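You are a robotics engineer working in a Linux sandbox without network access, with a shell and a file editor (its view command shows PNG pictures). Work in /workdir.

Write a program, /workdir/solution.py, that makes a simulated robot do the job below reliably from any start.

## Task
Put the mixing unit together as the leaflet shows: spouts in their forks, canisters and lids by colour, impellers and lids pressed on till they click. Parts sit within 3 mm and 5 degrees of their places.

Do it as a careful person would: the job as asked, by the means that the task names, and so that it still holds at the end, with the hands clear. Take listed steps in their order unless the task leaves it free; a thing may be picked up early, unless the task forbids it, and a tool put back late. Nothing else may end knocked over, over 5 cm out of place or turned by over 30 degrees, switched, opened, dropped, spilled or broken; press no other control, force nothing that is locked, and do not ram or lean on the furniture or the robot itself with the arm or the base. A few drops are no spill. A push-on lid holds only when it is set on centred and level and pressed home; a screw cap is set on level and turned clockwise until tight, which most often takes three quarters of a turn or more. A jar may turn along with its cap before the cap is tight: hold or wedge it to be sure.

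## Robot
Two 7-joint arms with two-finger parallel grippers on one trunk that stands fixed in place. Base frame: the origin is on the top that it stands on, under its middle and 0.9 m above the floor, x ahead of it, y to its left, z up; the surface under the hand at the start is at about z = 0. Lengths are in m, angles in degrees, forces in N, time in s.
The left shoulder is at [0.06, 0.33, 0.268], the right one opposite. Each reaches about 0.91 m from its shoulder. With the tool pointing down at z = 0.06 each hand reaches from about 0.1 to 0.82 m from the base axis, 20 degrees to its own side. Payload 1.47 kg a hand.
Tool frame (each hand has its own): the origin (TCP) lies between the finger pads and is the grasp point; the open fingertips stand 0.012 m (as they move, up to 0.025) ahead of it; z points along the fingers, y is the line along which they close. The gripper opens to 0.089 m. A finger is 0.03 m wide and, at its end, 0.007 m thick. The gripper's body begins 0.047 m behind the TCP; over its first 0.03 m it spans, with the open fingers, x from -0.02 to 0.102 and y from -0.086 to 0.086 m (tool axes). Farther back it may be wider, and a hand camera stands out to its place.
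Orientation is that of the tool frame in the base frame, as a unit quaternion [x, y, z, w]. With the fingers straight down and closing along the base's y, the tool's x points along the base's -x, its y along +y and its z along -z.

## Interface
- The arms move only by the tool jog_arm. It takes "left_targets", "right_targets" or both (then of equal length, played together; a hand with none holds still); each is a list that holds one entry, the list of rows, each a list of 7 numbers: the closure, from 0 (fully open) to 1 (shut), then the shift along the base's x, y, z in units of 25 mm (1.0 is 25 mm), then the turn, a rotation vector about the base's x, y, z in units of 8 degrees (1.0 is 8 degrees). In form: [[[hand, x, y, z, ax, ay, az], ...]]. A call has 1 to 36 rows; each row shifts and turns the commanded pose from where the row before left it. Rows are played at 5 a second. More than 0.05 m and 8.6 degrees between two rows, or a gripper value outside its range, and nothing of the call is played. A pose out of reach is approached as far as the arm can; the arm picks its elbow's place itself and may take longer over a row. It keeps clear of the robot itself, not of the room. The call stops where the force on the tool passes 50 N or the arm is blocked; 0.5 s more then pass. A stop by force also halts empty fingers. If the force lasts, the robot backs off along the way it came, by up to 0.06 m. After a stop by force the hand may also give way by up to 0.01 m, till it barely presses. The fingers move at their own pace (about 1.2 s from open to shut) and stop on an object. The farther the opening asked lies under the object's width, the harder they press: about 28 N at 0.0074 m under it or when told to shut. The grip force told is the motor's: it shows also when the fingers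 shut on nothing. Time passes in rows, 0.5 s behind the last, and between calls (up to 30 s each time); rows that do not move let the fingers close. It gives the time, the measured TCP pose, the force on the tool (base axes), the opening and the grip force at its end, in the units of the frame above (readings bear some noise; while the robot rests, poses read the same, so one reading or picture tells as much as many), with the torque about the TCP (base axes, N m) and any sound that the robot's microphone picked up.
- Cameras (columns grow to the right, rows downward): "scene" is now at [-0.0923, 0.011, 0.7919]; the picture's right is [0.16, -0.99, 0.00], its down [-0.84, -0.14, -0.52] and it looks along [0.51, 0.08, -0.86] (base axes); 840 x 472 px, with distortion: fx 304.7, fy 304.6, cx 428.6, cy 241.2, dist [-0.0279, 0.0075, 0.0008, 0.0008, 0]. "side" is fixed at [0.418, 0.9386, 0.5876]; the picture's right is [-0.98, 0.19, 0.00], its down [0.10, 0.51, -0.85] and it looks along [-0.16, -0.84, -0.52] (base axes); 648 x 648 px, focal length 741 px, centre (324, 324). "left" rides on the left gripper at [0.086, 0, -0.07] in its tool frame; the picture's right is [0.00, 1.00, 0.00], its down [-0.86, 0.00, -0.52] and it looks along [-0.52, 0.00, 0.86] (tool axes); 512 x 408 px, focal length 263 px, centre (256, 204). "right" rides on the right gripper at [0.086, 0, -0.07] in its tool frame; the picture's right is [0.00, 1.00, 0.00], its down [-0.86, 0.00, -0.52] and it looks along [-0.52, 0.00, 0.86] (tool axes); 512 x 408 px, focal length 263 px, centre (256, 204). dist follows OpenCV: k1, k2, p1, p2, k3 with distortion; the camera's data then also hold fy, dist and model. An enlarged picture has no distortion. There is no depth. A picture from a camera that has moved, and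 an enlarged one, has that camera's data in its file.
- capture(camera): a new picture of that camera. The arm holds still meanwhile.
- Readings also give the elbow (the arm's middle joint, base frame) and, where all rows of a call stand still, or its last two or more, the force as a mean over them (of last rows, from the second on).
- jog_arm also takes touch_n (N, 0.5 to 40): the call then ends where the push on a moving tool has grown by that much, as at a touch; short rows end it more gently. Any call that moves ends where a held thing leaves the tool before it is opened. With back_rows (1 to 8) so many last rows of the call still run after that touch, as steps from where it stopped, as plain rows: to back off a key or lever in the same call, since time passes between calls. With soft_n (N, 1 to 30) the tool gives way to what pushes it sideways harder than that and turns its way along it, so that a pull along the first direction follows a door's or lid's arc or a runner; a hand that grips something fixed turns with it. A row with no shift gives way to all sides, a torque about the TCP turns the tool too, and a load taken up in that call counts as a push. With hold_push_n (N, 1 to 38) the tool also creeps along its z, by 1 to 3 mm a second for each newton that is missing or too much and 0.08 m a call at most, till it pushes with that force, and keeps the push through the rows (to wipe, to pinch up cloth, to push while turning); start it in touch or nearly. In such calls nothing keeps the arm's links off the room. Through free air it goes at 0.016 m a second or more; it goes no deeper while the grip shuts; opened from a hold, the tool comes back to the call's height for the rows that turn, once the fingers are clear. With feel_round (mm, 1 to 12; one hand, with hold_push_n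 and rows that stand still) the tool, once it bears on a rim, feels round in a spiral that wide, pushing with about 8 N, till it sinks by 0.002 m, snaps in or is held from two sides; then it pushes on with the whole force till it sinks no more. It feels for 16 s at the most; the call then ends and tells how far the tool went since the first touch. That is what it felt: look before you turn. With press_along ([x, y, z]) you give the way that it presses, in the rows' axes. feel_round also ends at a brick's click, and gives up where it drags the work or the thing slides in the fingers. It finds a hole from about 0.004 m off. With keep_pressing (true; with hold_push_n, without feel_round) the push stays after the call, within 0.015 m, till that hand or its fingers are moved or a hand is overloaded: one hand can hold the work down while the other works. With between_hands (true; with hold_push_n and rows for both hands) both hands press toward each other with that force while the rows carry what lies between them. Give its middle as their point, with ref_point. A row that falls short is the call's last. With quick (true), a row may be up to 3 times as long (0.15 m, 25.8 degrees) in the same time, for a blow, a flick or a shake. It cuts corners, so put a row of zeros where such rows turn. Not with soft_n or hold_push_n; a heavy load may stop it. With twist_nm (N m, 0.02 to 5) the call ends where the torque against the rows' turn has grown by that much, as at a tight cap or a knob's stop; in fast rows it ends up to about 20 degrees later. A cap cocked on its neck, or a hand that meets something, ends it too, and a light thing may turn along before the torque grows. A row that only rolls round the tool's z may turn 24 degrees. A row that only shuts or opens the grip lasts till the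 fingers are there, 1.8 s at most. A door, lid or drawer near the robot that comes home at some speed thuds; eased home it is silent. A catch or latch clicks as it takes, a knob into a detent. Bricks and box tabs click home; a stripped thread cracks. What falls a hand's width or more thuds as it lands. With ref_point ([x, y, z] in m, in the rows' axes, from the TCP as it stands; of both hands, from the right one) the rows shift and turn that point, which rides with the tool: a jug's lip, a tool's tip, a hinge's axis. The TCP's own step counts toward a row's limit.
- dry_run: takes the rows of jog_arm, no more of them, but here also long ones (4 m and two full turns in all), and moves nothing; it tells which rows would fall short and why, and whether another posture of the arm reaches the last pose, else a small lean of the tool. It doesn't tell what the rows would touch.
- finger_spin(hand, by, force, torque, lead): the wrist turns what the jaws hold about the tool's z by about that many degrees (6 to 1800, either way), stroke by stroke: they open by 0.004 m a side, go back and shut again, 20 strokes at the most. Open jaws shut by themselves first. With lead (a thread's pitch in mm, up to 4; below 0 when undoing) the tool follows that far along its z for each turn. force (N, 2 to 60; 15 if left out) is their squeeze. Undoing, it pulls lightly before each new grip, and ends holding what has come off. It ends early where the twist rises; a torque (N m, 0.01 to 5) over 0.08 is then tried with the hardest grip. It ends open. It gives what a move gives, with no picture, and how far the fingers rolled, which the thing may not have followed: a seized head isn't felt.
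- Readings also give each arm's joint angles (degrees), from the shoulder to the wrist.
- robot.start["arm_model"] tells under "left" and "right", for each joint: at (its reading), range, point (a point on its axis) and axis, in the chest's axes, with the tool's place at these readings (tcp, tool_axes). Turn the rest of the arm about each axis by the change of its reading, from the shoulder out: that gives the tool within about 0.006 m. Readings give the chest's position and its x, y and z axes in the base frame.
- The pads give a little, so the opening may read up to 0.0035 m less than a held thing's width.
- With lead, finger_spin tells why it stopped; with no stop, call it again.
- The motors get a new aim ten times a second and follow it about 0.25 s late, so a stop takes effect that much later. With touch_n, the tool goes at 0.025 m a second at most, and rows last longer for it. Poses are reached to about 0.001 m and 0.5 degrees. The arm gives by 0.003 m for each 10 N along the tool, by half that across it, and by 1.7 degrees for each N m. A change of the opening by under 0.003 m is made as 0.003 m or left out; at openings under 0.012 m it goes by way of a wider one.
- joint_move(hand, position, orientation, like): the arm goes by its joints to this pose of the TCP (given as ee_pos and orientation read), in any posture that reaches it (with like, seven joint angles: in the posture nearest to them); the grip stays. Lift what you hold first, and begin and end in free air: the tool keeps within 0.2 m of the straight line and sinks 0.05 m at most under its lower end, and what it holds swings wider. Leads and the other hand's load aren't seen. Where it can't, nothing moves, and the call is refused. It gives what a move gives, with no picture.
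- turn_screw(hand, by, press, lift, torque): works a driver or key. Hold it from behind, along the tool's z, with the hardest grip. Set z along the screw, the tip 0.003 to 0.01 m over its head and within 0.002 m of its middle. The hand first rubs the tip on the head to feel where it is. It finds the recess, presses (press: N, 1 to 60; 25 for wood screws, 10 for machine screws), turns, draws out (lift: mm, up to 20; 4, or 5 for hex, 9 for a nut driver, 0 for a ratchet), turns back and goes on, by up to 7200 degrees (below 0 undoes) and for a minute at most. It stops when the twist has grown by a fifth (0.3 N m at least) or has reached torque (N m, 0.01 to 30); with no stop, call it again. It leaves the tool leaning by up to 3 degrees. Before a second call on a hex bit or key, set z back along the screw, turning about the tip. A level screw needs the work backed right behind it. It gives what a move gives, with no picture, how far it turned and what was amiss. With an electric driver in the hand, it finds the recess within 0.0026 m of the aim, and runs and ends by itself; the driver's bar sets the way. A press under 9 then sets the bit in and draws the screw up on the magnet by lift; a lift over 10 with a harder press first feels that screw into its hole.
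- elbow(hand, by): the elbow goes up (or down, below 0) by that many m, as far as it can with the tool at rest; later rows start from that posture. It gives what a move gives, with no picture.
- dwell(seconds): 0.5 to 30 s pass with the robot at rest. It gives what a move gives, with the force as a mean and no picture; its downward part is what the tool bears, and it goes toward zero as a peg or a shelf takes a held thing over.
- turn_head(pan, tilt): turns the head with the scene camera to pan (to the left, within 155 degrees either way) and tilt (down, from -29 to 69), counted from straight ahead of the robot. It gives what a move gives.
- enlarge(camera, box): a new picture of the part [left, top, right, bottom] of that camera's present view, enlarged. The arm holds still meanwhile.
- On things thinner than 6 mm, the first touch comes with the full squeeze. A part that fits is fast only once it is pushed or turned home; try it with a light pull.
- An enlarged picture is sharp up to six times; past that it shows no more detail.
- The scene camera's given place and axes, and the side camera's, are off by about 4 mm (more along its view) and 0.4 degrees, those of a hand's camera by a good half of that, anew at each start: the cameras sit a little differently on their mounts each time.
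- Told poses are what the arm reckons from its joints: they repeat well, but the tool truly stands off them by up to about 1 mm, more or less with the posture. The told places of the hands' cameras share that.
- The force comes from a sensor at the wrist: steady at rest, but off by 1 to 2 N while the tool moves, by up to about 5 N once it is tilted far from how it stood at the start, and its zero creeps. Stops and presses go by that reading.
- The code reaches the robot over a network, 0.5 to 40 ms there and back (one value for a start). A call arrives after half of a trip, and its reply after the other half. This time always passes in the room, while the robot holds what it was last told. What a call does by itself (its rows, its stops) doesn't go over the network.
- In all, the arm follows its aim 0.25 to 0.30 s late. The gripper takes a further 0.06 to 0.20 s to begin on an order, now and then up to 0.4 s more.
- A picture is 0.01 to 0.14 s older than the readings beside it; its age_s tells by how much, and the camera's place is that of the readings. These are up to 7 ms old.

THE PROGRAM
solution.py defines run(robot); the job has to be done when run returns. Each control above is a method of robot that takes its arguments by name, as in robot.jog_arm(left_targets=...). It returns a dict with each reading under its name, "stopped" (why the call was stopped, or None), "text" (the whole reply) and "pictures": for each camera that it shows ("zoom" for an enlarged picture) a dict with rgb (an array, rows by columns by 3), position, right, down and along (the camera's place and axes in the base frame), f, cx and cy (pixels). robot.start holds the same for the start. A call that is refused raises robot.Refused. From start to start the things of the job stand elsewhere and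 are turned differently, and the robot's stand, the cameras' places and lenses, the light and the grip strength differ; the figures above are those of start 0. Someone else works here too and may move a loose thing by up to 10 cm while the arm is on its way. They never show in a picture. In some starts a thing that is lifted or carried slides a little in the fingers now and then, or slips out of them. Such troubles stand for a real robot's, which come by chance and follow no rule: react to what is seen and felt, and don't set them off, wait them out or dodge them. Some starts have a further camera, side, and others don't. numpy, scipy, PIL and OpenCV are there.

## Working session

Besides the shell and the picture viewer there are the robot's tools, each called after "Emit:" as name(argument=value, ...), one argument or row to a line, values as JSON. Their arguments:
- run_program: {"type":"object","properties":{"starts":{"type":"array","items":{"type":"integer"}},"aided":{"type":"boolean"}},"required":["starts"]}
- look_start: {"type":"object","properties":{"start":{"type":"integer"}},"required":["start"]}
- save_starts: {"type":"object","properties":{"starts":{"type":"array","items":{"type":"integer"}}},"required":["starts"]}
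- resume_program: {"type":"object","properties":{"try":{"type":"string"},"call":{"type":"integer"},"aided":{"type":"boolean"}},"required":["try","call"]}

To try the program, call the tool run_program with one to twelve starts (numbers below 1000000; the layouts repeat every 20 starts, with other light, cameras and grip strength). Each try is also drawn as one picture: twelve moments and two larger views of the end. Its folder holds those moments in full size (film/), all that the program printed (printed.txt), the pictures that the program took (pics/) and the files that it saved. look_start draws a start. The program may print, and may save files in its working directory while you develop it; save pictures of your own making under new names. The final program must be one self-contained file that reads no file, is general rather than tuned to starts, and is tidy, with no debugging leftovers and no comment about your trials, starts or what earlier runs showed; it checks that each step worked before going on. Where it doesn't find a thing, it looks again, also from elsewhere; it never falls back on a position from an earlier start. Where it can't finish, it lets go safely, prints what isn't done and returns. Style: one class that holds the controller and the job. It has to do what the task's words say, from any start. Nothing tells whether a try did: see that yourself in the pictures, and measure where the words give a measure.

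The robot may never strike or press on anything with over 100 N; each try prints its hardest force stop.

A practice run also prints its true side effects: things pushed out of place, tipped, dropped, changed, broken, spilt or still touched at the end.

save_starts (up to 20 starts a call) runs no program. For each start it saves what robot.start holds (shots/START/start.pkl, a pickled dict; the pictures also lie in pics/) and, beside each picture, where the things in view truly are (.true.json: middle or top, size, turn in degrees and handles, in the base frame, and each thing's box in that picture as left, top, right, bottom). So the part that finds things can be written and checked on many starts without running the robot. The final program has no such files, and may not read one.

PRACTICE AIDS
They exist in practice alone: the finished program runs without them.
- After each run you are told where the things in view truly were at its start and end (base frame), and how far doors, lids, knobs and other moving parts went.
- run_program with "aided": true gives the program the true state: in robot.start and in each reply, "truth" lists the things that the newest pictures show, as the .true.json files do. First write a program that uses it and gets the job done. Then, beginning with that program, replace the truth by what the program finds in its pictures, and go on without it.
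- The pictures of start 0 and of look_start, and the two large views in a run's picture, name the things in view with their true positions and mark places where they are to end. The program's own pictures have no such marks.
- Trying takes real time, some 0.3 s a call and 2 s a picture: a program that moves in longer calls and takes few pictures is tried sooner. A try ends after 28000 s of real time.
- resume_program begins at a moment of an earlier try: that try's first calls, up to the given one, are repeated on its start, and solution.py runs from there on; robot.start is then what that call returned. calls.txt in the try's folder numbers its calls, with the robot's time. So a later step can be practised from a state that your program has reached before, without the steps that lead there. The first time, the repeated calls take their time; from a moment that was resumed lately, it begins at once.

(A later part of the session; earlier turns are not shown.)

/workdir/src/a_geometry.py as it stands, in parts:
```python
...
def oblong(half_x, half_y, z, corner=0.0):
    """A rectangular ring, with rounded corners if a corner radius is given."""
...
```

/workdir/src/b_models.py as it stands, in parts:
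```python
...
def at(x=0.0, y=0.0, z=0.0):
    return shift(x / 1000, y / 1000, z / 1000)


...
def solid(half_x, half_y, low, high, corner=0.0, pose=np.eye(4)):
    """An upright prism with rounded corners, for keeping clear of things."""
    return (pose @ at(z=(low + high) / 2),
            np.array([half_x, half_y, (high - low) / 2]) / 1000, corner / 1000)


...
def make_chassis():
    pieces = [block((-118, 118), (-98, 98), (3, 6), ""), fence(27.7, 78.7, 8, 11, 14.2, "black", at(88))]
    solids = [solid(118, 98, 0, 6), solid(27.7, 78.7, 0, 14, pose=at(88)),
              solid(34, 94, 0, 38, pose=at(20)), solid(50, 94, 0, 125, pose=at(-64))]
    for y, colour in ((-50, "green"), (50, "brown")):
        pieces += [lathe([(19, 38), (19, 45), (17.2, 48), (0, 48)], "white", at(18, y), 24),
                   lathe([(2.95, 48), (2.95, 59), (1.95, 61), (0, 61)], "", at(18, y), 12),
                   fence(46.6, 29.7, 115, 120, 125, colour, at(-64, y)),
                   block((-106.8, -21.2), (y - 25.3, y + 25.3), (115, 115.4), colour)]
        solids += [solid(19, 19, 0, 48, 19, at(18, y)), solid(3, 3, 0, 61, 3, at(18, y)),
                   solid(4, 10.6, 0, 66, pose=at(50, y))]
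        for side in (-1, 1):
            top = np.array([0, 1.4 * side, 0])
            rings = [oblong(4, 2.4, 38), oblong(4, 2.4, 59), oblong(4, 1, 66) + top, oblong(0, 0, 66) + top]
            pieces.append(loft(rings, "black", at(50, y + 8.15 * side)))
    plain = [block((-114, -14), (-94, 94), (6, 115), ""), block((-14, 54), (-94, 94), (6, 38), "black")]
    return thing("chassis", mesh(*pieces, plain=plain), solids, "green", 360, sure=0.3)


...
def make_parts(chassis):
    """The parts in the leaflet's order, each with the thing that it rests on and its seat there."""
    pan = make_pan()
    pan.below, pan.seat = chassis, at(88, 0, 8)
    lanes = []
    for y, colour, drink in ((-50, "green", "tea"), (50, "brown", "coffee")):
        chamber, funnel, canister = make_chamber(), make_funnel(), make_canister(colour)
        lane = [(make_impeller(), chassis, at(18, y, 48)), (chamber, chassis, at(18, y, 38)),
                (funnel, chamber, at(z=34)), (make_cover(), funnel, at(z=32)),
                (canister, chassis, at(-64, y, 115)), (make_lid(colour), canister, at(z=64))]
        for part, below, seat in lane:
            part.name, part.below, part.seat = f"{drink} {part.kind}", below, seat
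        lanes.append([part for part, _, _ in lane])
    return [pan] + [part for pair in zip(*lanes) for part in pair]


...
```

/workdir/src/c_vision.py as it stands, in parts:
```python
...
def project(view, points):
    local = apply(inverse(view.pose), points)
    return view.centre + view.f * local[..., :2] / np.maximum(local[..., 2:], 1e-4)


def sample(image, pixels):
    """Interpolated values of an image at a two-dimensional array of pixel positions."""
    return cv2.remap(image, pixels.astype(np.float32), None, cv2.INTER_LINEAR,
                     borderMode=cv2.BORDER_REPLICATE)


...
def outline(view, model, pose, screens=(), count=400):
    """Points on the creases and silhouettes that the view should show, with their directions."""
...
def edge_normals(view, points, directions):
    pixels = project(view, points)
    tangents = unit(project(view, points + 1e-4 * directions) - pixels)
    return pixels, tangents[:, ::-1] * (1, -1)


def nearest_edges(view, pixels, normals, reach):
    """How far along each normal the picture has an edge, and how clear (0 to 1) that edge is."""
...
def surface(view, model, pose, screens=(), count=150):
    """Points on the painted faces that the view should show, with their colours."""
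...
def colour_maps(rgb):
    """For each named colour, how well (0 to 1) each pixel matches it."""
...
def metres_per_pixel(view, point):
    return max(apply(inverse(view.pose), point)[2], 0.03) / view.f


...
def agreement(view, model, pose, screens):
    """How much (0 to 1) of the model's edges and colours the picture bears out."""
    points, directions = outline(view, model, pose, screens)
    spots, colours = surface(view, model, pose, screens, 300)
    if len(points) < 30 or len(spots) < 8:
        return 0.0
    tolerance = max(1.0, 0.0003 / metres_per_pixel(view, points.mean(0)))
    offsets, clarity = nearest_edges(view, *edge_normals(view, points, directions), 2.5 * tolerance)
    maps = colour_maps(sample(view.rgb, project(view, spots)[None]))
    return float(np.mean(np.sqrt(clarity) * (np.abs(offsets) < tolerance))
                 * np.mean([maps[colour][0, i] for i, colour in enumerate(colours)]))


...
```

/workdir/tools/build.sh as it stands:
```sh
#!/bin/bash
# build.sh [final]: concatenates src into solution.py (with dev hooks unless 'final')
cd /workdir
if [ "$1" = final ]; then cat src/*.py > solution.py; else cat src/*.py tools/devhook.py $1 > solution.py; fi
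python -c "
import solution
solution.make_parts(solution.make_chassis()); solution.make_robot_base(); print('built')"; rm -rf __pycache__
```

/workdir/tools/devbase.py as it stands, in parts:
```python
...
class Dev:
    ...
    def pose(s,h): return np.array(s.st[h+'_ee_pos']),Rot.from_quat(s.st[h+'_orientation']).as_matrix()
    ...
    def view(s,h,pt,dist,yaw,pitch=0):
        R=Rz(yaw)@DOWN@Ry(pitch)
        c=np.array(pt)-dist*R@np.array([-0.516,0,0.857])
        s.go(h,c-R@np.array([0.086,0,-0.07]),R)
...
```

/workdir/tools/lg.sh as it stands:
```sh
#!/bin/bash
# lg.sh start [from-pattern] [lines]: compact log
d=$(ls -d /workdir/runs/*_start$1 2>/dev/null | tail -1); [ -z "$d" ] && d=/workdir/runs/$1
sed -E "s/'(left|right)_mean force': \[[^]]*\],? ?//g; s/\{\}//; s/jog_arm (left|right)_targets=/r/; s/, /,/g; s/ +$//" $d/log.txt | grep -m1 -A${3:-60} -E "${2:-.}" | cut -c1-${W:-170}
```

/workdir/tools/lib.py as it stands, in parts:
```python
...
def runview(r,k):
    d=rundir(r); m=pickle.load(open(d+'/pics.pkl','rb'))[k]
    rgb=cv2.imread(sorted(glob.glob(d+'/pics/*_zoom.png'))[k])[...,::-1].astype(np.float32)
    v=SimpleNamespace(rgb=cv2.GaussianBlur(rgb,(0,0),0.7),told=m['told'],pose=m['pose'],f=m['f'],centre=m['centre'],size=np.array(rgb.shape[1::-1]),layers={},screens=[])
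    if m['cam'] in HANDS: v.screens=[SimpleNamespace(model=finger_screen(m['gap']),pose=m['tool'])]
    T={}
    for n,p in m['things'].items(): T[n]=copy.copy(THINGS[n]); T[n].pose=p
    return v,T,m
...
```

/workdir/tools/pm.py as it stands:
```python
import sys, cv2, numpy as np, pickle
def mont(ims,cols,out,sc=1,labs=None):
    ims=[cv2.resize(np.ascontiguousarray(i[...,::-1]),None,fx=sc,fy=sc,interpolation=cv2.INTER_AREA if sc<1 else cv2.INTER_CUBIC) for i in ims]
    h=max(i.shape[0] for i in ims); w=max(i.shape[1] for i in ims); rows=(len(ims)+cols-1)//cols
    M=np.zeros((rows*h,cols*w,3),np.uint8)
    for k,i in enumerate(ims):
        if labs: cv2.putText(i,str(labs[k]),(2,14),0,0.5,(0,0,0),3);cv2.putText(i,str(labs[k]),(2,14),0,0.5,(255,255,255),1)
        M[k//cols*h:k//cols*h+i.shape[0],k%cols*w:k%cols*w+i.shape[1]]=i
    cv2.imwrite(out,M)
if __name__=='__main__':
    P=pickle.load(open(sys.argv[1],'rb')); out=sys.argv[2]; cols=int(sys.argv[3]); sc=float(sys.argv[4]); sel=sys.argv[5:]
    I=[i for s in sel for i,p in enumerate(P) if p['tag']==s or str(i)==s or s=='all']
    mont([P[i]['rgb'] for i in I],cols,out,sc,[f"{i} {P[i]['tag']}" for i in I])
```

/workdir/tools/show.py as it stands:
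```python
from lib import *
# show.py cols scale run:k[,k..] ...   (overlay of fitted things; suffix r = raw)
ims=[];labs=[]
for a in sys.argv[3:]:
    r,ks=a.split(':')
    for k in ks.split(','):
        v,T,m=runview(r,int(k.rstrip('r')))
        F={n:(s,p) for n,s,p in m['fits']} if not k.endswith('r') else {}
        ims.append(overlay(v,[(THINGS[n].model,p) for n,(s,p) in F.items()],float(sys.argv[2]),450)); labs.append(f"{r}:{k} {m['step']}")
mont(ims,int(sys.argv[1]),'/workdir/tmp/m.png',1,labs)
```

```bash
cd /workdir && tools/lg.sh 5 "insert pan" 300 | sed -E 's/ J \[[^]]*\]//; s/stopped in row [0-9]+ \((left|right) hand\): //' | grep -v " pic " | cut -c1-110; grep -c " pic " runs/017_start5/log.txt; cd tools; python show.py 3 0.62 5:41,42r,40,39,38,37
```

```text
 insert pan left
  #44 t98.5 r4 touch_n=4 [182.2,91.9,55.3] F [-0.3,-0.2,1.4] g 0.0479 TOUCH
  #45 t99.3 r1 [182.2,91.9,55.3] F [-0.2,0.0,1.2] g 0.0479
    height 6.43
 let_go pan left
  #46 t100.6 r1 [181.8,92.1,55.3] F [-2.1,0.4,1.5] g 0.0509
  #47 t101.4 r1 [182.2,73.4,96.5] F [0.0,0.1,1.2] g 0.0513
 check pan left
    reg chassis 0.60 d [0.0 0.4 0.1 0.0 0.0 0.2]
    reg pan 0.47 d [0.5 -0.0 0.3 -0.3 -0.0 -0.2]
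 press pan left
  #49 t103.4 r1 [182.0,73.5,96.9] F [-0.1,-0.2,1.1] g 0.0
  #50 t104.5 r3 [183.2,108.8,65.8] F [-0.1,-0.2,0.2] g 0.0
  #51 t106.1 r4 touch_n=3 [182.9,108.7,52.5] F [-0.4,0.3,1.4] g 0.0 TOUCH
  #52 t107.0 r1 [183.2,108.6,52.4] F [-1.6,4.5,9.8] g 0.0
  #53 t107.8 r1 [183.2,108.6,52.5] F [-0.4,0.3,1.1] g 0.0
  #54 t108.6 r1 [183.5,108.6,93.0] F [0.0,0.1,0.2] g 0.0
MOUNT TEA IMPELLER left
 take tea impeller left
 plan tea impeller left
  #55 t114.9 r27 [249.1,659.4,300.5] F [-0.2,-0.2,0.2] g 0.0889
    pick right (265.0,-245.0,37.2 h-0.0 t0.0) polar [  0.22  22.53 -22.53]
  #57 t120.1 r18 [264.7,-245.3,106.9] F [0.3,-0.1,0.1] g 0.0262
    reg tea impeller 0.82 d [-0.2 -1.1 0.2 0.0 -0.1 -0.0]
  #59 t123.6 r14 touch_n=5 [264.9,-246.3,37.6] F [0.3,-0.2,0.4] g 0.0262
    reg tea impeller 0.81 d [0.0 -0.1 0.5 0.1 -0.0 -0.0]
  #61 t125.0 r1 [264.8,-246.4,37.5] F [0.1,0.0,0.3] g 0.0141
  #62 t126.2 r2 [264.6,-246.7,89.6] F [0.2,-0.1,0.2] g 0.0141
 bring tea impeller right
  #64 t133.2 r29 [253.8,159.8,173.4] F [0.0,0.0,0.0] g 0.0141
    reg chassis 0.67 d [2.1 -1.5 -0.1 -0.0 0.0 -0.2]
    reg tea impeller 0.63 d [1.0 -0.3 -0.0 0.0 -1.2 -0.0]
  #66 t134.5 r2 [252.3,160.0,101.5] F [0.2,0.0,0.4] g 0.0141
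    reg tea impeller 0.62 d [-0.5 0.0 -0.3 0.0 1.5 0.0]
    reg chassis 0.63 d [0.2 -0.0 0.1 -0.0 -0.0 -0.2]
 insert tea impeller right
  #68 t136.7 r6 touch_n=4 [252.2,160.6,82.8] F [0.3,0.3,0.5] g 0.0141 TOUCH
  #69 t137.5 r1 [252.4,160.5,82.8] F [0.1,0.2,0.5] g 0.0141
    height 1.27
 let_go tea impeller right
  #70 t138.4 r1 [252.4,160.5,82.8] F [0.1,0.4,0.1] g 0.022
  #71 t139.4 r2 [253.0,159.7,127.5] F [0.2,0.2,-0.2] g 0.022
 check tea impeller right
    reg chassis 0.65 d [-0.1 0.3 0.1 -0.0 -0.0 -0.1]
    reg tea impeller 0.73 d [-0.5 -0.3 0.6 0.0 -0.0 0.0]
 press tea impeller right
  #73 t140.9 r1 [253.0,159.9,127.3] F [0.0,0.1,-0.3] g 0.0
  #74 t141.7 r1 [252.1,160.3,107.8] F [0.0,-0.2,-0.2] g 0.0
  #75 t143.2 r4 touch_n=3 [252.8,161.4,96.0] F [0.0,-0.1,0.6] g 0.0 TOUCH
  #76 t144.0 r1 [252.6,161.4,95.8] F [0.1,-1.1,6.3] g 0.0
  #77 t144.8 r1 [252.8,161.5,95.6] F [-2.8,-5.3,14.4] g 0.0
  #78 t145.6 r1 [252.6,161.2,94.4] F [-2.7,-6.6,19.4] g 0.0  {'heard': 'snap'}
  #79 t146.3 r1 [252.3,160.8,94.6] F [1.5,1.2,2.5] g 0.0
  #80 t147.1 r1 [250.8,159.8,135.3] F [0.0,0.2,0.2] g 0.0
MOUNT COFFEE IMPELLER right
 take coffee impeller right
 plan coffee impeller right
  #81 t156.1 r36 [321.9,-624.3,291.0] F [0.2,0.1,0.1] g 0.0885
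  #82 t158.0 r3 [249.5,-660.0,299.3] F [0.1,0.1,-0.2] g 0.0885
    pick left (175.0,-250.8,37.2 h-100.0 t0.0) polar [  0.59 -78.8  -21.2 ]
  #84 t166.9 r36 [351.7,-147.5,160.7] F [0.1,-0.1,0.2] g 0.0258
  #85 t169.1 r8 [174.7,-251.0,107.6] F [-0.1,-0.4,0.2] g 0.0258
    reg coffee impeller 0.82 d [-0.4 -3.7 0.2 -0.0 0.0 -0.0]
  #87 t172.8 r15 touch_n=5 [174.7,-253.6,37.3] F [-0.1,0.0,0.3] g 0.0258
    reg coffee impeller 0.73 d [0.1 -0.8 1.2 0.1 0.1 -0.0]
  #89 t174.4 r1 [174.8,-253.6,37.6] F [-0.1,0.0,0.3] g 0.0141
  #90 t175.4 r2 [173.9,-253.8,89.0] F [-0.3,0.0,-0.1] g 0.0141
 bring coffee impeller left
  #92 t178.9 r14 [252.9,60.6,172.7] F [-0.3,-0.3,0.2] g 0.0141
    reg chassis 0.60 d [-1.3 0.9 0.0 -0.0 0.0 0.4]
    reg coffee impeller 0.60 d [0.6 0.5 0.4 -0.9 0.2 -0.0]
  #94 t180.2 r2 [252.8,60.8,100.8] F [-0.3,0.0,0.2] g 0.0141
    reg coffee impeller 0.62 d [0.8 0.6 -0.5 1.1 -0.2 -0.0]
    reg chassis 0.57 d [0.7 0.2 0.1 0.0 0.0 -0.0]
 insert coffee impeller left
  #96 t182.4 r6 touch_n=4 [252.4,60.0,82.8] F [-0.1,0.0,0.9] g 0.0141 TOUCH
  #97 t183.1 r1 [252.7,59.5,82.9] F [-0.9,1.6,7.3] g 0.0141
  #98 t183.9 r1 [252.7,59.5,82.9] F [-1.0,3.0,11.8] g 0.0141
  #99 t184.7 r1 [252.7,59.7,83.1] F [0.0,0.0,0.7] g 0.0141
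    height 2.06
 let_go coffee impeller left
  #100 t185.7 r1 [252.7,59.7,83.0] F [0.0,0.2,0.3] g 0.022
  #101 t186.6 r2 [253.2,60.1,128.4] F [0.0,0.2,0.5] g 0.022
 check coffee impeller left
    reg chassis 0.57 d [-0.8 0.4 0.1 0.0 -0.0 0.0]
    reg coffee impeller 0.64 d [-0.8 0.0 0.7 0.1 -0.0 -0.0]
 press coffee impeller left
  #103 t188.2 r1 [253.1,60.1,127.9] F [0.0,0.2,0.1] g 0.0
  #104 t189.0 r1 [253.3,59.4,107.3] F [-0.1,0.1,0.3] g 0.0
  #105 t190.5 r4 touch_n=3 [253.9,58.4,95.9] F [-0.6,-0.4,1.5] g 0.0 TOUCH
  #106 t191.3 r1 [254.1,58.0,95.6] F [-2.4,2.4,10.1] g 0.0
  #107 t192.1 r1 [254.3,57.3,95.2] F [-3.2,4.2,18.0] g 0.0
  #108 t192.8 r1 [253.8,57.4,94.2] F [-5.6,3.8,23.4] g 0.0  {'heard': 'snap'}
  #109 t193.6 r1 [253.6,57.7,94.5] F [-0.8,0.6,3.5] g 0.0
  #110 t194.4 r1 [253.1,59.2,134.9] F [-0.1,-0.1,0.1] g 0.0
MOUNT TEA CHAMBER left
 take tea chamber left
 plan tea chamber left
    pick left (225.0,-77.8,46.5 h-180.0 t0.0) polar [   0.44  -67.97 -112.03]
  #112 t196.8 r6 [224.6,-77.7,116.4] F [0.0,0.2,0.5] g 0.0593
    reg tea chamber 0.71 d [-0.2 3.1 1.6 -0.1 0.3 -0.0]
  #114 t200.4 r14 touch_n=5 [224.9,-80.7,48.3] F [-0.2,0.4,0.5] g 0.0593
    reg tea chamber 0.54 d [0.1 0.3 -0.1 -0.0 -0.2 -0.1]
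  #116 t202.6 r1 [224.9,-81.5,48.2] F [0.0,0.2,0.4] g 0.0467
  #117 t203.5 r2 [225.1,-81.3,100.7] F [-0.3,0.0,-0.1] g 0.0467
 bring tea chamber left
  #119 t206.5 r11 [252.5,158.6,183.1] F [-0.4,0.2,-0.1] g 0.0467
    reg chassis 0.69 d [0.9 -0.2 -0.0 0.0 -0.0 -0.1]
    reg tea chamber 0.52 d [1.2 1.0 0.4 -0.0 -0.7 -0.4]
  #121 t207.9 r2 [252.6,159.5,101.1] F [0.0,0.3,0.1] g 0.0467
    reg tea chamber 0.52 d [-0.1 0.2 0.0 -0.1 0.5 0.2]
    reg chassis 0.69 d [-0.1 0.1 0.1 0.0 0.0 0.1]
 insert tea chamber left
  #123 t210.1 r6 touch_n=4 [252.9,159.6,84.1] F [-0.4,0.3,0.6] g 0.0467 TOUCH
  #124 t210.8 r1 [252.9,159.5,84.0] F [-5.1,1.6,10.1] g 0.0467
  #125 t211.6 r1 [252.9,159.5,84.1] F [-0.6,0.4,0.7] g 0.0467
    height 2.93
 let_go tea chamber left
  #126 t212.8 r1 [252.8,159.5,84.0] F [-0.2,0.3,0.0] g 0.0547
  #127 t213.8 r2 [252.7,160.0,129.4] F [-0.1,0.2,0.2] g 0.0547
 check tea chamber left
    reg chassis 0.72 d [0.3 -0.1 0.0 -0.0 0.0 -0.2]
    reg tea chamber 0.81 d [-0.3 0.1 2.8 -0.3 0.0 -0.4]
MOUNT COFFEE CHAMBER left
 take coffee chamber left
 plan coffee chamber left
    pick left (225.2,-162.8,46.5 h-180.0 t0.0) polar [   0.52  -71.47 -108.51]
  #130 t217.9 r13 [225.2,-163.1,117.3] F [0.0,0.2,0.1] g 0.0589
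    reg coffee chamber 0.71 d [0.4 2.8 1.3 -0.1 0.1 -0.1]
  #132 t221.8 r15 touch_n=5 [224.9,-165.7,48.0] F [-0.2,0.4,0.2] g 0.0589
    reg coffee chamber 0.51 d [-0.2 0.4 0.3 0.0 -0.1 -0.0]
  #134 t223.9 r1 [224.7,-165.3,47.7] F [-0.3,0.2,0.5] g 0.0467
  #135 t224.8 r2 [224.7,-165.0,99.8] F [-0.5,0.0,-0.3] g 0.0467
 bring coffee chamber left
  #137 t227.3 r9 [251.0,59.7,183.1] F [-0.2,0.2,-0.3] g 0.0467
    reg chassis 0.62 d [-0.6 -0.9 0.0 -0.0 -0.0 0.2]
    reg coffee chamber 0.50 d [0.8 0.8 -0.1 -0.0 -0.6 -0.0]
  #139 t228.7 r2 [252.0,60.6,100.6] F [0.0,0.1,-0.3] g 0.0467
    reg coffee chamber 0.51 d [-0.3 0.1 0.2 -0.1 0.4 -0.1]
    reg chassis 0.64 d [0.8 0.6 -0.0 -0.0 0.0 -0.4]
 insert coffee chamber left
  #141 t230.8 r6 touch_n=4 [251.2,60.1,83.9] F [-0.4,0.1,0.7] g 0.0467 TOUCH
  #142 t231.6 r1 [251.7,59.3,83.6] F [-0.4,1.1,6.4] g 0.0467
  #143 t232.3 r1 [251.9,59.1,83.6] F [-3.9,2.8,13.0] g 0.0467
  #144 t233.1 r1 [252.0,59.3,83.6] F [-0.1,0.1,0.7] g 0.0467
    height 2.76
 let_go coffee chamber left
  #145 t234.3 r1 [252.0,59.3,83.5] F [-0.4,0.0,0.1] g 0.0547
  #146 t235.2 r2 [252.0,59.2,128.3] F [-0.2,-0.2,0.1] g 0.0547
 check coffee chamber left
    reg chassis 0.73 d [-0.8 0.6 0.0 0.0 -0.0 0.1]
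    reg coffee chamber 0.73 d [-0.2 0.3 2.8 -0.2 0.0 0.1]
MOUNT TEA FUNNEL left
 take tea funnel left
 plan tea funnel left
    pick left (293.0,-72.9,44.4 h20.0 t0.0) polar [  0.47 -59.96  79.96]
  #149 t242.9 r31 [293.3,-73.5,114.4] F [0.0,0.1,0.5] g 0.0669
    reg tea funnel 0.83 d [1.4 -2.1 1.3 0.1 -0.1 -0.0]
  #151 t246.5 r14 touch_n=5 [294.3,-75.2,45.1] F [-0.1,-0.2,0.2] g 0.0669
    reg tea funnel 0.46 d [0.1 -0.2 0.4 -0.2 -0.1 0.0]
  #153 t248.6 r1 [294.3,-75.3,45.5] F [-0.2,-0.3,0.6] g 0.0551
  #154 t249.8 r2 [293.8,-74.9,97.3] F [-0.3,-0.1,0.3] g 0.0551
 bring tea funnel left
  #156 t256.6 r30 [252.6,158.9,180.6] F [-0.4,-0.2,-0.2] g 0.0551
    reg chassis 0.67 d [0.5 -0.2 0.0 0.0 0.0 0.2]
    reg tea funnel 0.16 d [-0.7 0.5 0.1 0.0 -0.2 -0.0]
 !! it has turned in the fingers
END mounted 5 sim 256.6 real 314 cpu 39
38Traceback (most recent call last):
  File "/workdir/tools/show.py", line 7, in <module>
    v,T,m=runview(r,int(k.rstrip('r')))
          ~~~~~~~^^^^^^^^^^^^^^^^^^^^^^
  File "/workdir/tools/lib.py", line 45, in runview
    d=rundir(r); m=pickle.load(open(d+'/pics.pkl','rb'))[k]
                   ~~~~~~~~~~~~~~~~~~~~~~~~~~~~~~~~~~~~~^^^
IndexError: list index out of range
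```

```bash
cd /workdir/tools; python show.py 3 0.62 5:37,36,35,34,33,32
```

```text
(no output)
```

View /workdir/tmp/m.png

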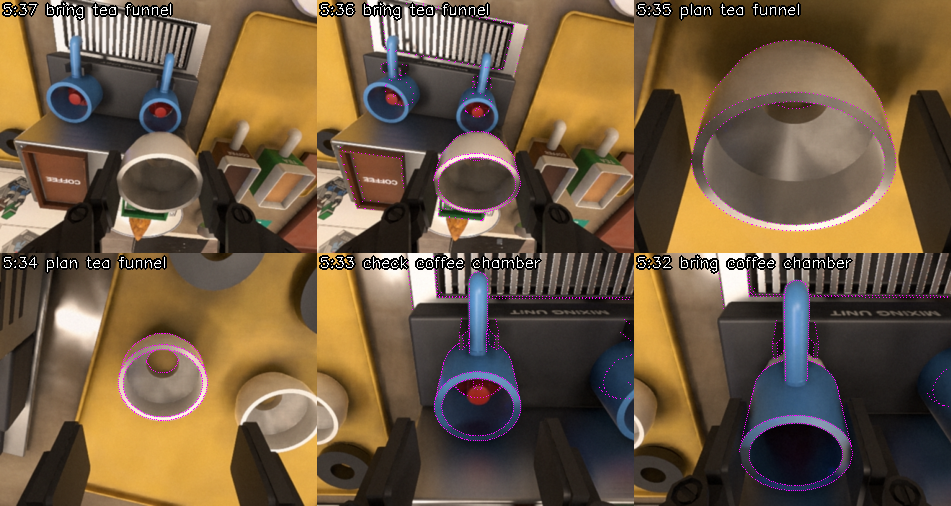

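```bash
cd /workdir && cat > solution.py <<'EOF'
import numpy as np
def run(robot):
    def go(d,n=1,**k):
        r=robot.jog_arm(left_targets=[[[1,*(np.array(d)/25/n).tolist(),0,0,0]]*n],**k)
        print(d,np.round(np.array(r['left_ee_pos'])*1000,1),r['left_wrist_force'],r.get('heard')); return r
    go((0,0,0)); go((0,0,-26),6,touch_n=3); r=go((0,0,0),10,hold_push_n=38,soft_n=4); r=go((0,0,40))
    p=np.array(r['left_ee_pos'])*1000
    go(np.array([245,110,125])-p,2); go((0,0,-70),14,touch_n=3); go((0,0,60),2)
EOF
```

```text
(no output)
```

Emit:
resume_program(
  try="017_start5",
  call=146,
)

```text
start 5: the program ran to its end; ended at 247 s after 7 calls; force stops 0; side effects: none; picture: runs/018_start5/film.png
truly, at the start (base frame, m): mixer chassis middle [0.27, 0.11, 0.063], turned -90.0 degrees; mixer drip pan middle [0.195, 0.36, 0.014], turned -90.0 degrees; blue whipper chamber middle [0.204, -0.08, 0.025], turned -90.0 degrees; white mixer funnel middle [0.293, -0.075, 0.023], turned -90.0 degrees; black steam cover middle [0.38, -0.075, 0.012], turned -90.0 degrees; green tea canister middle [0.33, 0.38, 0.039], turned -90.0 degrees; blue whipper chamber middle [0.204, -0.165, 0.025], turned -90.0 degrees; white mixer funnel middle [0.293, -0.162, 0.023], turned -90.0 degrees; black steam cover middle [0.38, -0.162, 0.012], turned -90.0 degrees; brown coffee canister middle [0.331, 0.293, 0.039], turned -90.0 degrees; red impeller middle [0.174, -0.254, 0.015], turned -145.0 degrees; green canister lid middle [0.36, -0.25, 0.012], turned -90.0 degrees; red impeller middle [0.265, -0.247, 0.015], turned -90.0 degrees; brown canister lid middle [0.355, 0.467, 0.012], turned -90.0 degrees; mixing unit leaflet middle [0.555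, -0.18, 0.133], turned -90.0 degrees; samosa middle [0.52, 0.165, 0.032], turned 90.0 degrees
truly, at the end (base frame, m): mixer chassis middle [0.27, 0.11, 0.063], turned -90.0 degrees; mixer drip pan middle [0.182, 0.109, 0.018], turned 90.0 degrees; blue whipper chamber middle [0.232, 0.16, 0.061], turned -90.0 degrees; white mixer funnel middle [0.293, -0.075, 0.023], turned -90.0 degrees; black steam cover middle [0.38, -0.075, 0.012], turned -90.0 degrees; green tea canister middle [0.33, 0.38, 0.039], turned -90.0 degrees; blue whipper chamber middle [0.231, 0.06, 0.061], turned -89.0 degrees; white mixer funnel middle [0.293, -0.162, 0.023], turned -90.0 degrees; black steam cover middle [0.38, -0.162, 0.012], turned -90.0 degrees; brown coffee canister middle [0.331, 0.293, 0.039], turned -90.0 degrees; red impeller middle [0.252, 0.06, 0.059], turned 135.0 degrees; green canister lid middle [0.36, -0.25, 0.012], turned -90.0 degrees; red impeller middle [0.252, 0.16, 0.059], turned 90.0 degrees; brown canister lid middle [0.355, 0.467, 0.012], turned -90.0 degrees; yellow canister tray middle [0.28, 0.38, 0.006], turned -90.0 degrees; yellow draining tray middle [0.28, -0.16, 0.006], turned -90.0 degrees
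(0, 0, 0) [252.1  59.1 128.6] [-0.3, -0.2, -0.1] None
(0, 0, -26) [251.6  59.5 102.4] [-0.1, 0.0, 0.3] None
(0, 0, 0) [251.8  59.1  94. ] [-2.7, 4.3, 38.4] None
(0, 0, 40) [247.4  65.4 114.8] [-0.1, -0.1, 0.0] None
[-2.4 44.6 10.2] [245.  111.  125.4] [-0.2, -0.1, 0.0] None
(0, 0, -70) [245.5 109.9  64.4] [0.4, 0.3, 1.1] None
(0, 0, 60) [245.1 110.9 124.4] [-0.3, 0.0, 0.1] None
```

```bash
cd /workdir && python - <<'EOF'
p='src/b_models.py'; s=open(p).read()
s=s.replace("solid(34, 94, 0, 38,","solid(34, 94, 0, 40,").replace("[(19, 38), (19, 45)","[(19, 40), (19, 45)").replace("oblong(4, 2.4, 38)","oblong(4, 2.4, 40)").replace("(6, 38), \"black\"","(6, 40), \"black\"").replace("at(18, y, 38)","at(18, y, 40)")
open(p,'w').write(s)
p='src/c_vision.py'; s=open(p).read()
s=s.replace('''    maps = colour_maps(sample(view.rgb, project(view, spots)[None]))
    return float(np.mean(np.sqrt(clarity) * (np.abs(offsets) < tolerance))
                 * np.mean([maps[colour][0, i] for i, colour in enumerate(colours)]))''','''    rgb = sample(view.rgb, project(view, spots)[None])
    in_shade = np.linalg.norm(spots.mean(0) - view.pose[:3, 3]) < 0.16
    maps = colour_maps(np.concatenate([rgb, np.minimum(2 * rgb, 255)]) if in_shade else rgb)
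    return float(np.mean(np.sqrt(clarity) * (np.abs(offsets) < tolerance))
                 * np.mean([maps[colour][:, i].max() for i, colour in enumerate(colours)]))''')
open(p,'w').write(s)
EOF
cat > tools/ag.py <<'EOF'
from lib import *
# ag.py run:k[,k] : edge and colour agreement of each fit
for a in sys.argv[1:]:
    r,ks=a.split(':')
    for k in ks.split(','):
        v,T,m=runview(r,int(k))
        for n,s,p in m['fits']:
            it=THINGS[n]; scr=[t for t in T.values() if t.name!=n]
            pts,d=outline(v,it.model,p,scr); sp,cs=surface(v,it.model,p,scr,300)
            if len(pts)<5 or len(sp)<1: print(k,n,'few',len(pts),len(sp)); continue
            tol=max(1.0,0.0003/metres_per_pixel(v,pts.mean(0))); o,c=nearest_edges(v,*edge_normals(v,pts,d),2.5*tol)
            rgb=sample(v.rgb,project(v,sp)[None]); hsv=cv2.cvtColor(rgb,cv2.COLOR_RGB2HSV)[0]; hsv[:,1]*=100*hsv[:,2]/(hsv[:,2]+20)
            print(r,k,n,f'was {s:.2f} now {agreement(v,it.model,p,scr):.2f} edge {np.mean(np.sqrt(c)*(abs(o)<tol)):.2f} n{len(pts)}',{str(c):np.percentile(hsv[cs==c],[15,50,85],axis=0).T.round().astype(int).tolist() for c in set(cs)})
EOF
cd tools; python ag.py 017_start5:34,35,36,32; cd ..; tools/build.sh
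```

```text
017_start5 34 tea funnel was 0.83 now 0.83 edge 0.94 n375 {'white': [[28, 30, 31], [17, 20, 24], [123, 147, 173]]}
017_start5 35 tea funnel was 0.46 now 0.79 edge 0.93 n275 {'white': [[28, 30, 32], [19, 21, 31], [84, 113, 160]]}
017_start5 36 chassis was 0.67 now 0.68 edge 0.75 n181 {'black': [[18, 22, 29], [9, 11, 14], [44, 70, 87]], 'brown': [[20, 20, 22], [42, 53, 55], [88, 125, 132]], 'green': [[41, 112, 117], [17, 41, 44], [57, 91, 151]]}
017_start5 36 tea funnel was 0.16 now 0.50 edge 0.73 n289 {'white': [[29, 30, 32], [20, 23, 26], [65, 73, 180]]}
017_start5 32 coffee chamber was 0.51 now 0.54 edge 0.84 n321 {'blue': [[209, 214, 298], [21, 35, 46], [15, 68, 174]]}
017_start5 32 chassis was 0.64 now 0.65 edge 0.67 n103 {'black': [[13, 19, 188], [7, 9, 12], [29, 42, 56]]}
built
```

Emit:
run_program(
  starts=[5,0,16],
)

```text
start 5: the program ran to its end; ended at 409 s after 251 calls; force stops 0; side effects: mx coffee is still touched; picture: runs/019_start5/film.png
truly, at the start (base frame, m): mixer chassis middle [0.27, 0.11, 0.063], turned -90.0 degrees; mixer drip pan middle [0.195, 0.36, 0.014], turned -90.0 degrees; blue whipper chamber middle [0.204, -0.08, 0.025], turned -90.0 degrees; white mixer funnel middle [0.293, -0.075, 0.023], turned -90.0 degrees; black steam cover middle [0.38, -0.075, 0.012], turned -90.0 degrees; green tea canister middle [0.33, 0.38, 0.039], turned -90.0 degrees; blue whipper chamber middle [0.204, -0.165, 0.025], turned -90.0 degrees; white mixer funnel middle [0.293, -0.162, 0.023], turned -90.0 degrees; black steam cover middle [0.38, -0.162, 0.012], turned -90.0 degrees; brown coffee canister middle [0.331, 0.293, 0.039], turned -90.0 degrees; red impeller middle [0.174, -0.254, 0.015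], turned -145.0 degrees; green canister lid middle [0.36, -0.25, 0.012], turned -90.0 degrees; red impeller middle [0.265, -0.247, 0.015], turned -90.0 degrees; brown canister lid middle [0.355, 0.467, 0.012], turned -90.0 degrees; mixing unit leaflet middle [0.555, -0.18, 0.133], turned -90.0 degrees; samosa middle [0.52, 0.165, 0.032], turned 90.0 degrees
truly, at the end (base frame, m): mixer chassis middle [0.27, 0.11, 0.063], turned -90.0 degrees; mixer drip pan middle [0.182, 0.109, 0.018], turned 90.0 degrees; blue whipper chamber middle [0.231, 0.16, 0.061], turned -90.0 degrees; white mixer funnel middle [0.253, 0.061, 0.093], turned -30.0 degrees; black steam cover middle [0.252, 0.061, 0.114], turned 60.0 degrees; green tea canister middle [0.309, 0.16, 0.151], turned -90.0 degrees; blue whipper chamber middle [0.232, 0.061, 0.061], turned -90.0 degrees; white mixer funnel middle [0.253, 0.161, 0.093], turned 90.0 degrees; black steam cover middle [0.253, 0.161, 0.114], turned 90.0 degrees; brown coffee canister middle [0.31, 0.059, 0.169], turned -90.0 degrees; red impeller middle [0.252, 0.06, 0.059], turned 45.0 degrees; green canister lid middle [0.36, -0.25, 0.012], turned -90.0 degrees; red impeller middle [0.252, 0.16, 0.059], turned 180.0 degrees; brown canister lid middle [0.355, 0.467, 0.012], turned -90.0 degrees; samosa middle [0.52, 0.165, 0.032], turned 90.0 degrees; yellow draining tray middle [0.28, -0.16, 0.006], turned -90.0 degrees
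coffee canister: it can't be seen over its seat

start 0: the program ran to its end; ended at 90 s after 38 calls; force stops 0; side effects: mx drip is still touched; picture: runs/019_start0/film.png
truly, at the start (base frame, m): mixer chassis middle [0.222, 0.113, 0.063], turned 101.0 degrees; mixer drip pan middle [0.195, 0.36, 0.014], turned -90.0 degrees; blue whipper chamber middle [0.204, -0.08, 0.025], turned -90.0 degrees; white mixer funnel middle [0.293, -0.075, 0.023], turned -90.0 degrees; black steam cover middle [0.38, -0.075, 0.012], turned -90.0 degrees; green tea canister middle [0.306, 0.367, 0.039], turned 82.0 degrees; blue whipper chamber middle [0.204, -0.165, 0.025], turned -90.0 degrees; white mixer funnel middle [0.293, -0.162, 0.023], turned -90.0 degrees; black steam cover middle [0.38, -0.162, 0.012], turned -90.0 degrees; brown coffee canister middle [0.331, 0.293, 0.039], turned -90.0 degrees; red impeller middle [0.212, -0.255, 0.015], turned -45.0 degrees; green canister lid middle [0.36, -0.25, 0.012], turned -90.0 degrees; red impeller middle [0.265, -0.247, 0.015], turned -90.0 degrees; brown canister lid middle [0.317, 0.456, 0.012], turned 77.0 degrees; samosa middle [0.52, 0.165, 0.032], turned 90.0 degrees; samosa middle [0.58, 0.165, 0.032], turned -90.0 degrees
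truly, at the end (base frame, m): mixer chassis middle [0.222, 0.113, 0.063], turned 101.0 degrees; mixer drip pan middle [0.195, 0.376, 0.064], turned -90.0 degrees; blue whipper chamber middle [0.204, -0.08, 0.025], turned -90.0 degrees; white mixer funnel middle [0.293, -0.075, 0.023], turned -90.0 degrees; black steam cover middle [0.38, -0.075, 0.012], turned -90.0 degrees; green tea canister middle [0.306, 0.367, 0.039], turned 83.0 degrees; blue whipper chamber middle [0.204, -0.165, 0.025], turned -90.0 degrees; white mixer funnel middle [0.293, -0.162, 0.023], turned -90.0 degrees; black steam cover middle [0.38, -0.162, 0.012], turned -90.0 degrees; brown coffee canister middle [0.331, 0.293, 0.039], turned -90.0 degrees; red impeller middle [0.212, -0.255, 0.015], turned -45.0 degrees; green canister lid middle [0.36, -0.25, 0.012], turned -90.0 degrees; red impeller middle [0.265, -0.247, 0.015], turned -90.0 degrees; brown canister lid middle [0.317, 0.456, 0.012], turned 77.0 degrees; yellow canister tray middle [0.28, 0.38, 0.006], turned -90.0 degrees; chai jug middle [0.25, 0.691, 0.05], turned 90.0 degrees
pan: relay needed

start 16: the program ran to its end; ended at 418 s after 260 calls; force stops 0; side effects: mx coffee is still touched; picture: runs/019_start16/film.png
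truly, at the start (base frame, m): mixer chassis middle [0.27, 0.16, 0.063], turned -90.0 degrees; mixer drip pan middle [0.184, 0.432, 0.014], turned -90.0 degrees; blue whipper chamber middle [0.204, -0.03, 0.025], turned -90.0 degrees; white mixer funnel middle [0.293, -0.025, 0.023], turned -90.0 degrees; black steam cover middle [0.38, -0.025, 0.012], turned -90.0 degrees; green tea canister middle [0.33, 0.43, 0.039], turned -90.0 degrees; blue whipper chamber middle [0.204, -0.115, 0.025], turned -90.0 degrees; white mixer funnel middle [0.293, -0.112, 0.023], turned -90.0 degrees; black steam cover middle [0.38, -0.112, 0.012], turned -90.0 degrees; brown coffee canister middle [0.331, 0.343, 0.039], turned -90.0 degrees; red impeller middle [0.19, -0.197, 0.015], turned -90.0 degrees; green canister lid middle [0.36, -0.2, 0.012], turned -90.0 degrees; red impeller middle [0.265, -0.197, 0.015], turned -90.0 degrees; brown canister lid middle [0.355, 0.517, 0.012], turned -90.0 degrees; mixing unit leaflet middle [0.555, -0.13, 0.133], turned -90.0 degrees; samosa middle [0.52, 0.215, 0.032], turned 90.0 degrees
truly, at the end (base frame, m): mixer chassis middle [0.27, 0.16, 0.063], turned -90.0 degrees; mixer drip pan middle [0.181, 0.161, 0.018], turned 90.0 degrees; blue whipper chamber middle [0.232, 0.21, 0.061], turned -91.0 degrees; white mixer funnel middle [0.253, 0.21, 0.093], turned 100.0 degrees; black steam cover middle [0.253, 0.21, 0.114], turned 109.0 degrees; green tea canister middle [0.31, 0.21, 0.151], turned -90.0 degrees; blue whipper chamber middle [0.231, 0.11, 0.061], turned -90.0 degrees; white mixer funnel middle [0.253, 0.111, 0.093], turned 90.0 degrees; black steam cover middle [0.253, 0.111, 0.114], turned 91.0 degrees; brown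 coffee canister middle [0.31, 0.11, 0.17], turned -90.0 degrees; red impeller middle [0.252, 0.11, 0.059], turned 90.0 degrees; green canister lid middle [0.36, -0.2, 0.012], turned -90.0 degrees; red impeller middle [0.252, 0.21, 0.059], turned 90.0 degrees; brown canister lid middle [0.355, 0.517, 0.012], turned -90.0 degrees; samosa middle [0.52, 0.215, 0.032], turned 90.0 degrees; yellow draining tray middle [0.28, -0.11, 0.006], turned -90.0 degrees
coffee canister: it can't be seen over its seat
```

```bash
cd /workdir; for s in 5 0 16; do tail -1 $(ls -d runs/*_start$s | tail -1)/log.txt; done
```

```text
END mounted 10 sim 408.9 real 688 cpu 60
END mounted 0 sim 90.4 real 137 cpu 29
END mounted 10 sim 418.0 real 695 cpu 57
```

```bash
cd /workdir && cat > tools/lg.sh <<'EOF'
#!/bin/bash
# lg.sh start [from-pattern] [lines]: compact log (J=1 keeps joints, Q=1 drops plain moves)
d=$(ls -d /workdir/runs/*_start$1 2>/dev/null | tail -1); [ -z "$d" ] && d=/workdir/runs/$1
j='s/ J \[[^]]*\]//'; [ -n "$J" ] && j=''
q=''; [ -n "$Q" ] && q='/^  #[0-9]+ t[0-9.]+ r[0-9]+ \[[^a-eh-zA-EG-Z]*$/d'
sed -E "s/jog_arm (left|right)_targets=/r/; s/, /,/g; s/ +$//; s/stopped in row [0-9]+ \((left|right) hand\): //; $j" $d/log.txt | sed -E "$q" | grep -m1 -A${3:-60} -E "${2:-.}" | cut -c1-${W:-150}
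EOF
Q=1 tools/lg.sh 5 "MOUNT TEA FUNNEL" 200 | grep -E "reg|height|MOUNT|pic|!!" | sed -E 's/  #[0-9]+ pic ([0-9]+) (l|r)[a-z]* f[0-9]+/p\1/' | tr -s ' ' | tr '\n' ' ' | sed 's/MOUNT/\nMOUNT/g; s/ reg / /g'
```

```text
MOUNT TEA FUNNEL left  pick right (292.8,-160.2,44.3 h0.0 t0.0) polar [ 0.29 36.11 -36.11] p34  tea funnel 0.70 d [1.7 -1.0 1.1 -0.1 -0.1 0.0] p35  tea funnel 0.90 d [0.0 0.2 0.3 0.0 -0.0 -0.0] p36  chassis 0.68 d [0.5 -0.4 -0.1 -0.0 0.0 -0.6]  tea funnel 0.68 d [0.5 0.4 -0.1 0.0 -0.1 0.0] p37  tea funnel 0.64 d [0.2 -0.5 0.1 0.0 -0.0 0.0]  tea chamber 0.79 d [-0.1 -0.3 0.2 -0.0 -0.0 -0.1]  height 0.79 p38  tea chamber 0.77 d [0.5 -0.6 0.1 0.0 -0.0 0.3]  tea funnel 0.75 d [0.3 -0.4 0.7 -0.1 -0.1 0.0] 
MOUNT COFFEE FUNNEL right  pick right (293.6,-72.9,44.3 h120.0 t0.0) polar [ 0.35 47.74 72.26] p39  coffee funnel 0.88 d [-1.5 0.1 1.4 0.0 -0.1 0.0] p40  coffee funnel 0.87 d [-0.2 -0.3 -0.0 0.1 -0.0 -0.0] p41  chassis 0.67 d [-0.7 -0.8 0.0 -0.0 -0.0 0.0]  coffee funnel 0.80 d [-0.3 0.0 -0.0 0.2 0.2 -0.0] p42  coffee funnel 0.76 d [0.2 -0.0 -0.0 -0.1 -0.0 0.0]  coffee chamber 0.83 d [0.1 0.2 0.1 -0.0 -0.0 0.3]  height 0.76 p43  coffee chamber 0.55 d [-0.7 -0.8 0.1 -0.0 -0.0 0.4]  coffee funnel 0.74 d [0.6 0.1 1.4 -0.1 -0.0 0.0] 
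MOUNT TEA COVER right  pick right (380.5,-160.6,33.3 h-0.0 t0.0) polar [ 0.36 27.86 -27.86] p44  tea cover 0.80 d [0.5 -0.7 0.4 -0.0 0.1 0.0] p45  tea cover 0.69 d [0.0 0.4 0.7 -0.0 -0.1 0.0] p46  chassis 0.70 d [1.2 0.5 -0.1 0.0 0.0 -0.2]  tea cover 0.72 d [0.0 0.1 -0.5 0.0 0.4 0.0] p47  tea cover 0.85 d [0.9 0.1 0.8 -0.0 -0.2 0.0]  tea funnel 0.60 d [-0.5 0.0 0.1 -0.0 -0.0 0.0]  height 0.46 p48  tea funnel 0.28 d [0.1 -0.5 0.0 0.0 -0.0 0.0]  tea cover 0.84 d [-0.5 -0.2 0.1 -0.0 0.4 0.0] 
MOUNT COFFEE COVER right  pick right (380.8,-73.2,33.3 h30.0 t0.0) polar [ 0.41 38.68 -8.68] p49  coffee cover 0.82 d [-1.0 -0.8 -0.0 -0.1 0.1 0.0] p50  coffee cover 0.68 d [0.3 -0.0 0.9 0.1 -0.1 0.0] p51  chassis 0.67 d [-0.8 -0.2 0.0 -0.0 0.0 0.1]  coffee cover 0.71 d [0.5 0.4 0.0 -0.1 0.3 -0.0] p52  coffee cover 0.78 d [0.6 0.1 0.4 0.1 -0.2 0.0]  coffee funnel 0.65 d [-0.6 0.1 0.1 -0.0 -0.0 -0.0]  height 0.36 p53  coffee funnel 0.36 d [-0.5 -0.2 0.0 0.0 0.0 0.0]  coffee cover 0.84 d [0.9 -0.3 1.0 -0.0 0.4 0.0] 
MOUNT TEA CANISTER right  pick left (356.4,379.3,66.8 h0.3 t0.0) polar [ 0.3 9.45 -9.17] p54  tea canister 0.61 d [-0.3 -0.4 0.9 -0.1 0.1 -0.4] p55  tea canister 0.66 d [-0.0 -0.3 0.2 0.0 -0.2 0.0] p56  chassis 0.52 d [-1.8 0.7 0.0 0.0 0.0 0.1]  tea canister 0.68 d [-0.1 0.1 -0.0 0.1 -0.1 -0.1] p57  tea canister 0.62 d [0.3 -0.0 -0.2 0.0 0.0 -0.0]  chassis 0.54 d [0.0 -0.3 -0.0 0.0 0.0 0.3]  height 1.43 p58  chassis 0.51 d [0.2 0.6 -0.0 -0.0 -0.0 -0.1]  tea canister 0.79 d [-0.5 -0.7 1.8 0.1 0.1 0.1] 
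MOUNT COFFEE CANISTER left p59 p60  pick left (356.3,291.6,66.8 h0.1 t0.0) polar [ 0.3 -7.36 7.43] p61  coffee canister 0.85 d [-0.3 -1.1 0.7 0.0 0.0 -0.1] p62  coffee canister 0.72 d [0.0 -0.0 0.5 0.0 -0.1 0.0] p63  chassis 0.50 d [-0.2 0.4 -0.0 -0.0 0.0 0.4]  coffee canister 0.76 d [0.2 -0.0 -0.1 -0.0 -0.2 -0.1] p64  coffee canister 0.78 d [0.1 0.1 -0.4 0.0 -0.0 -0.1]  chassis 0.00 d [0.3 -0.9 0.0 -0.0 -0.0 -0.2]  !! it can't be seen over its seat p65 
```

```bash
cd /workdir/tools; python show.py 3 0.75 5:56,57,58,63,64,60; python ag.py 5:64,57; grep -B1 -A12 "^ search" ../runs/019_start5/log.txt | grep -E "disc|pic" | cut -c1-100
```

```text
5 64 coffee canister was 0.78 now 0.78 edge 0.83 n410 {'brown': [[18, 20, 22], [32, 37, 49], [38, 54, 95]], 'white': [[25, 28, 31], [16, 21, 26], [67, 96, 195]]}
5 64 chassis was 0.00 now 0.00 edge 0.58 n89 {'green': [[92, 97, 109], [22, 23, 25], [32, 49, 55]], 'brown': [[14, 14, 15], [34, 35, 38], [21, 23, 30]]}
5 57 tea canister was 0.62 now 0.62 edge 0.81 n411 {'green': [[107, 111, 113], [38, 39, 40], [89, 93, 95]], 'tan': [[26, 26, 27], [48, 51, 53], [79, 95, 147]], 'white': [[25, 28, 30], [21, 25, 35], [74, 101, 171]]}
5 57 chassis was 0.54 now 0.54 edge 0.64 n116 {'green': [[99, 101, 111], [23, 32, 36], [52, 72, 86]], 'brown': [[19, 20, 22], [29, 41, 47], [80, 129, 141]]}
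  #17 pic 4 right f269
    disc pan 0.25 (311.9,-3.8,4.0 h90.8 t0.0) 0.9s
    disc tea impeller 0.75 (264.5,-245.3,4.0 h-0.0 t0.0) 0.1s
    disc coffee impeller 0.72 (173.4,-251.9,4.0 h-0.0 t0.0) 0.1s
    disc tea chamber 0.74 (224.6,-77.7,4.0 h179.8 t0.0) 0.7s
    disc coffee chamber 0.60 (224.7,-162.8,4.0 h-179.5 t0.0) 0.4s
    disc tea funnel 0.81 (292.8,-160.2,4.0 h0.0 t0.0) 0.4s
    disc coffee funnel 0.74 (293.6,-72.9,4.0 h-0.0 t0.0) 0.5s
    disc tea cover 0.74 (380.5,-160.6,4.0 h-0.0 t0.0) 0.3s
    disc coffee cover 0.64 (380.8,-73.2,4.0 h-0.0 t0.0) 0.2s
    disc tea lid 0.98 (359.7,-249.1,4.0 h-0.2 t0.0) 0.3s
  #30 pic 8 left f269
    disc pan 0.82 (195.2,359.6,4.0 h-0.2 t0.0) 1.6s
    disc tea canister 0.62 (356.4,379.3,4.0 h-179.7 t0.0) 3.4s
    disc coffee lid 0.90 (333.8,261.1,4.0 h-0.2 t0.0) 1.4s
    pick left (195.3,378.5,44.9 h89.8 t24.0) polar [ 0.2  47.68 42.11]
  #34 pic 9 left f428
  #234 pic 59 right f269
  #238 pic 60 left f269
    disc coffee canister 0.72 (356.3,291.6,4.0 h-179.9 t0.0) 3.2s
    pick left (356.3,291.6,66.8 h0.1 t0.0) polar [ 0.3  -7.36  7.43]
  #241 pic 61 left f428
```

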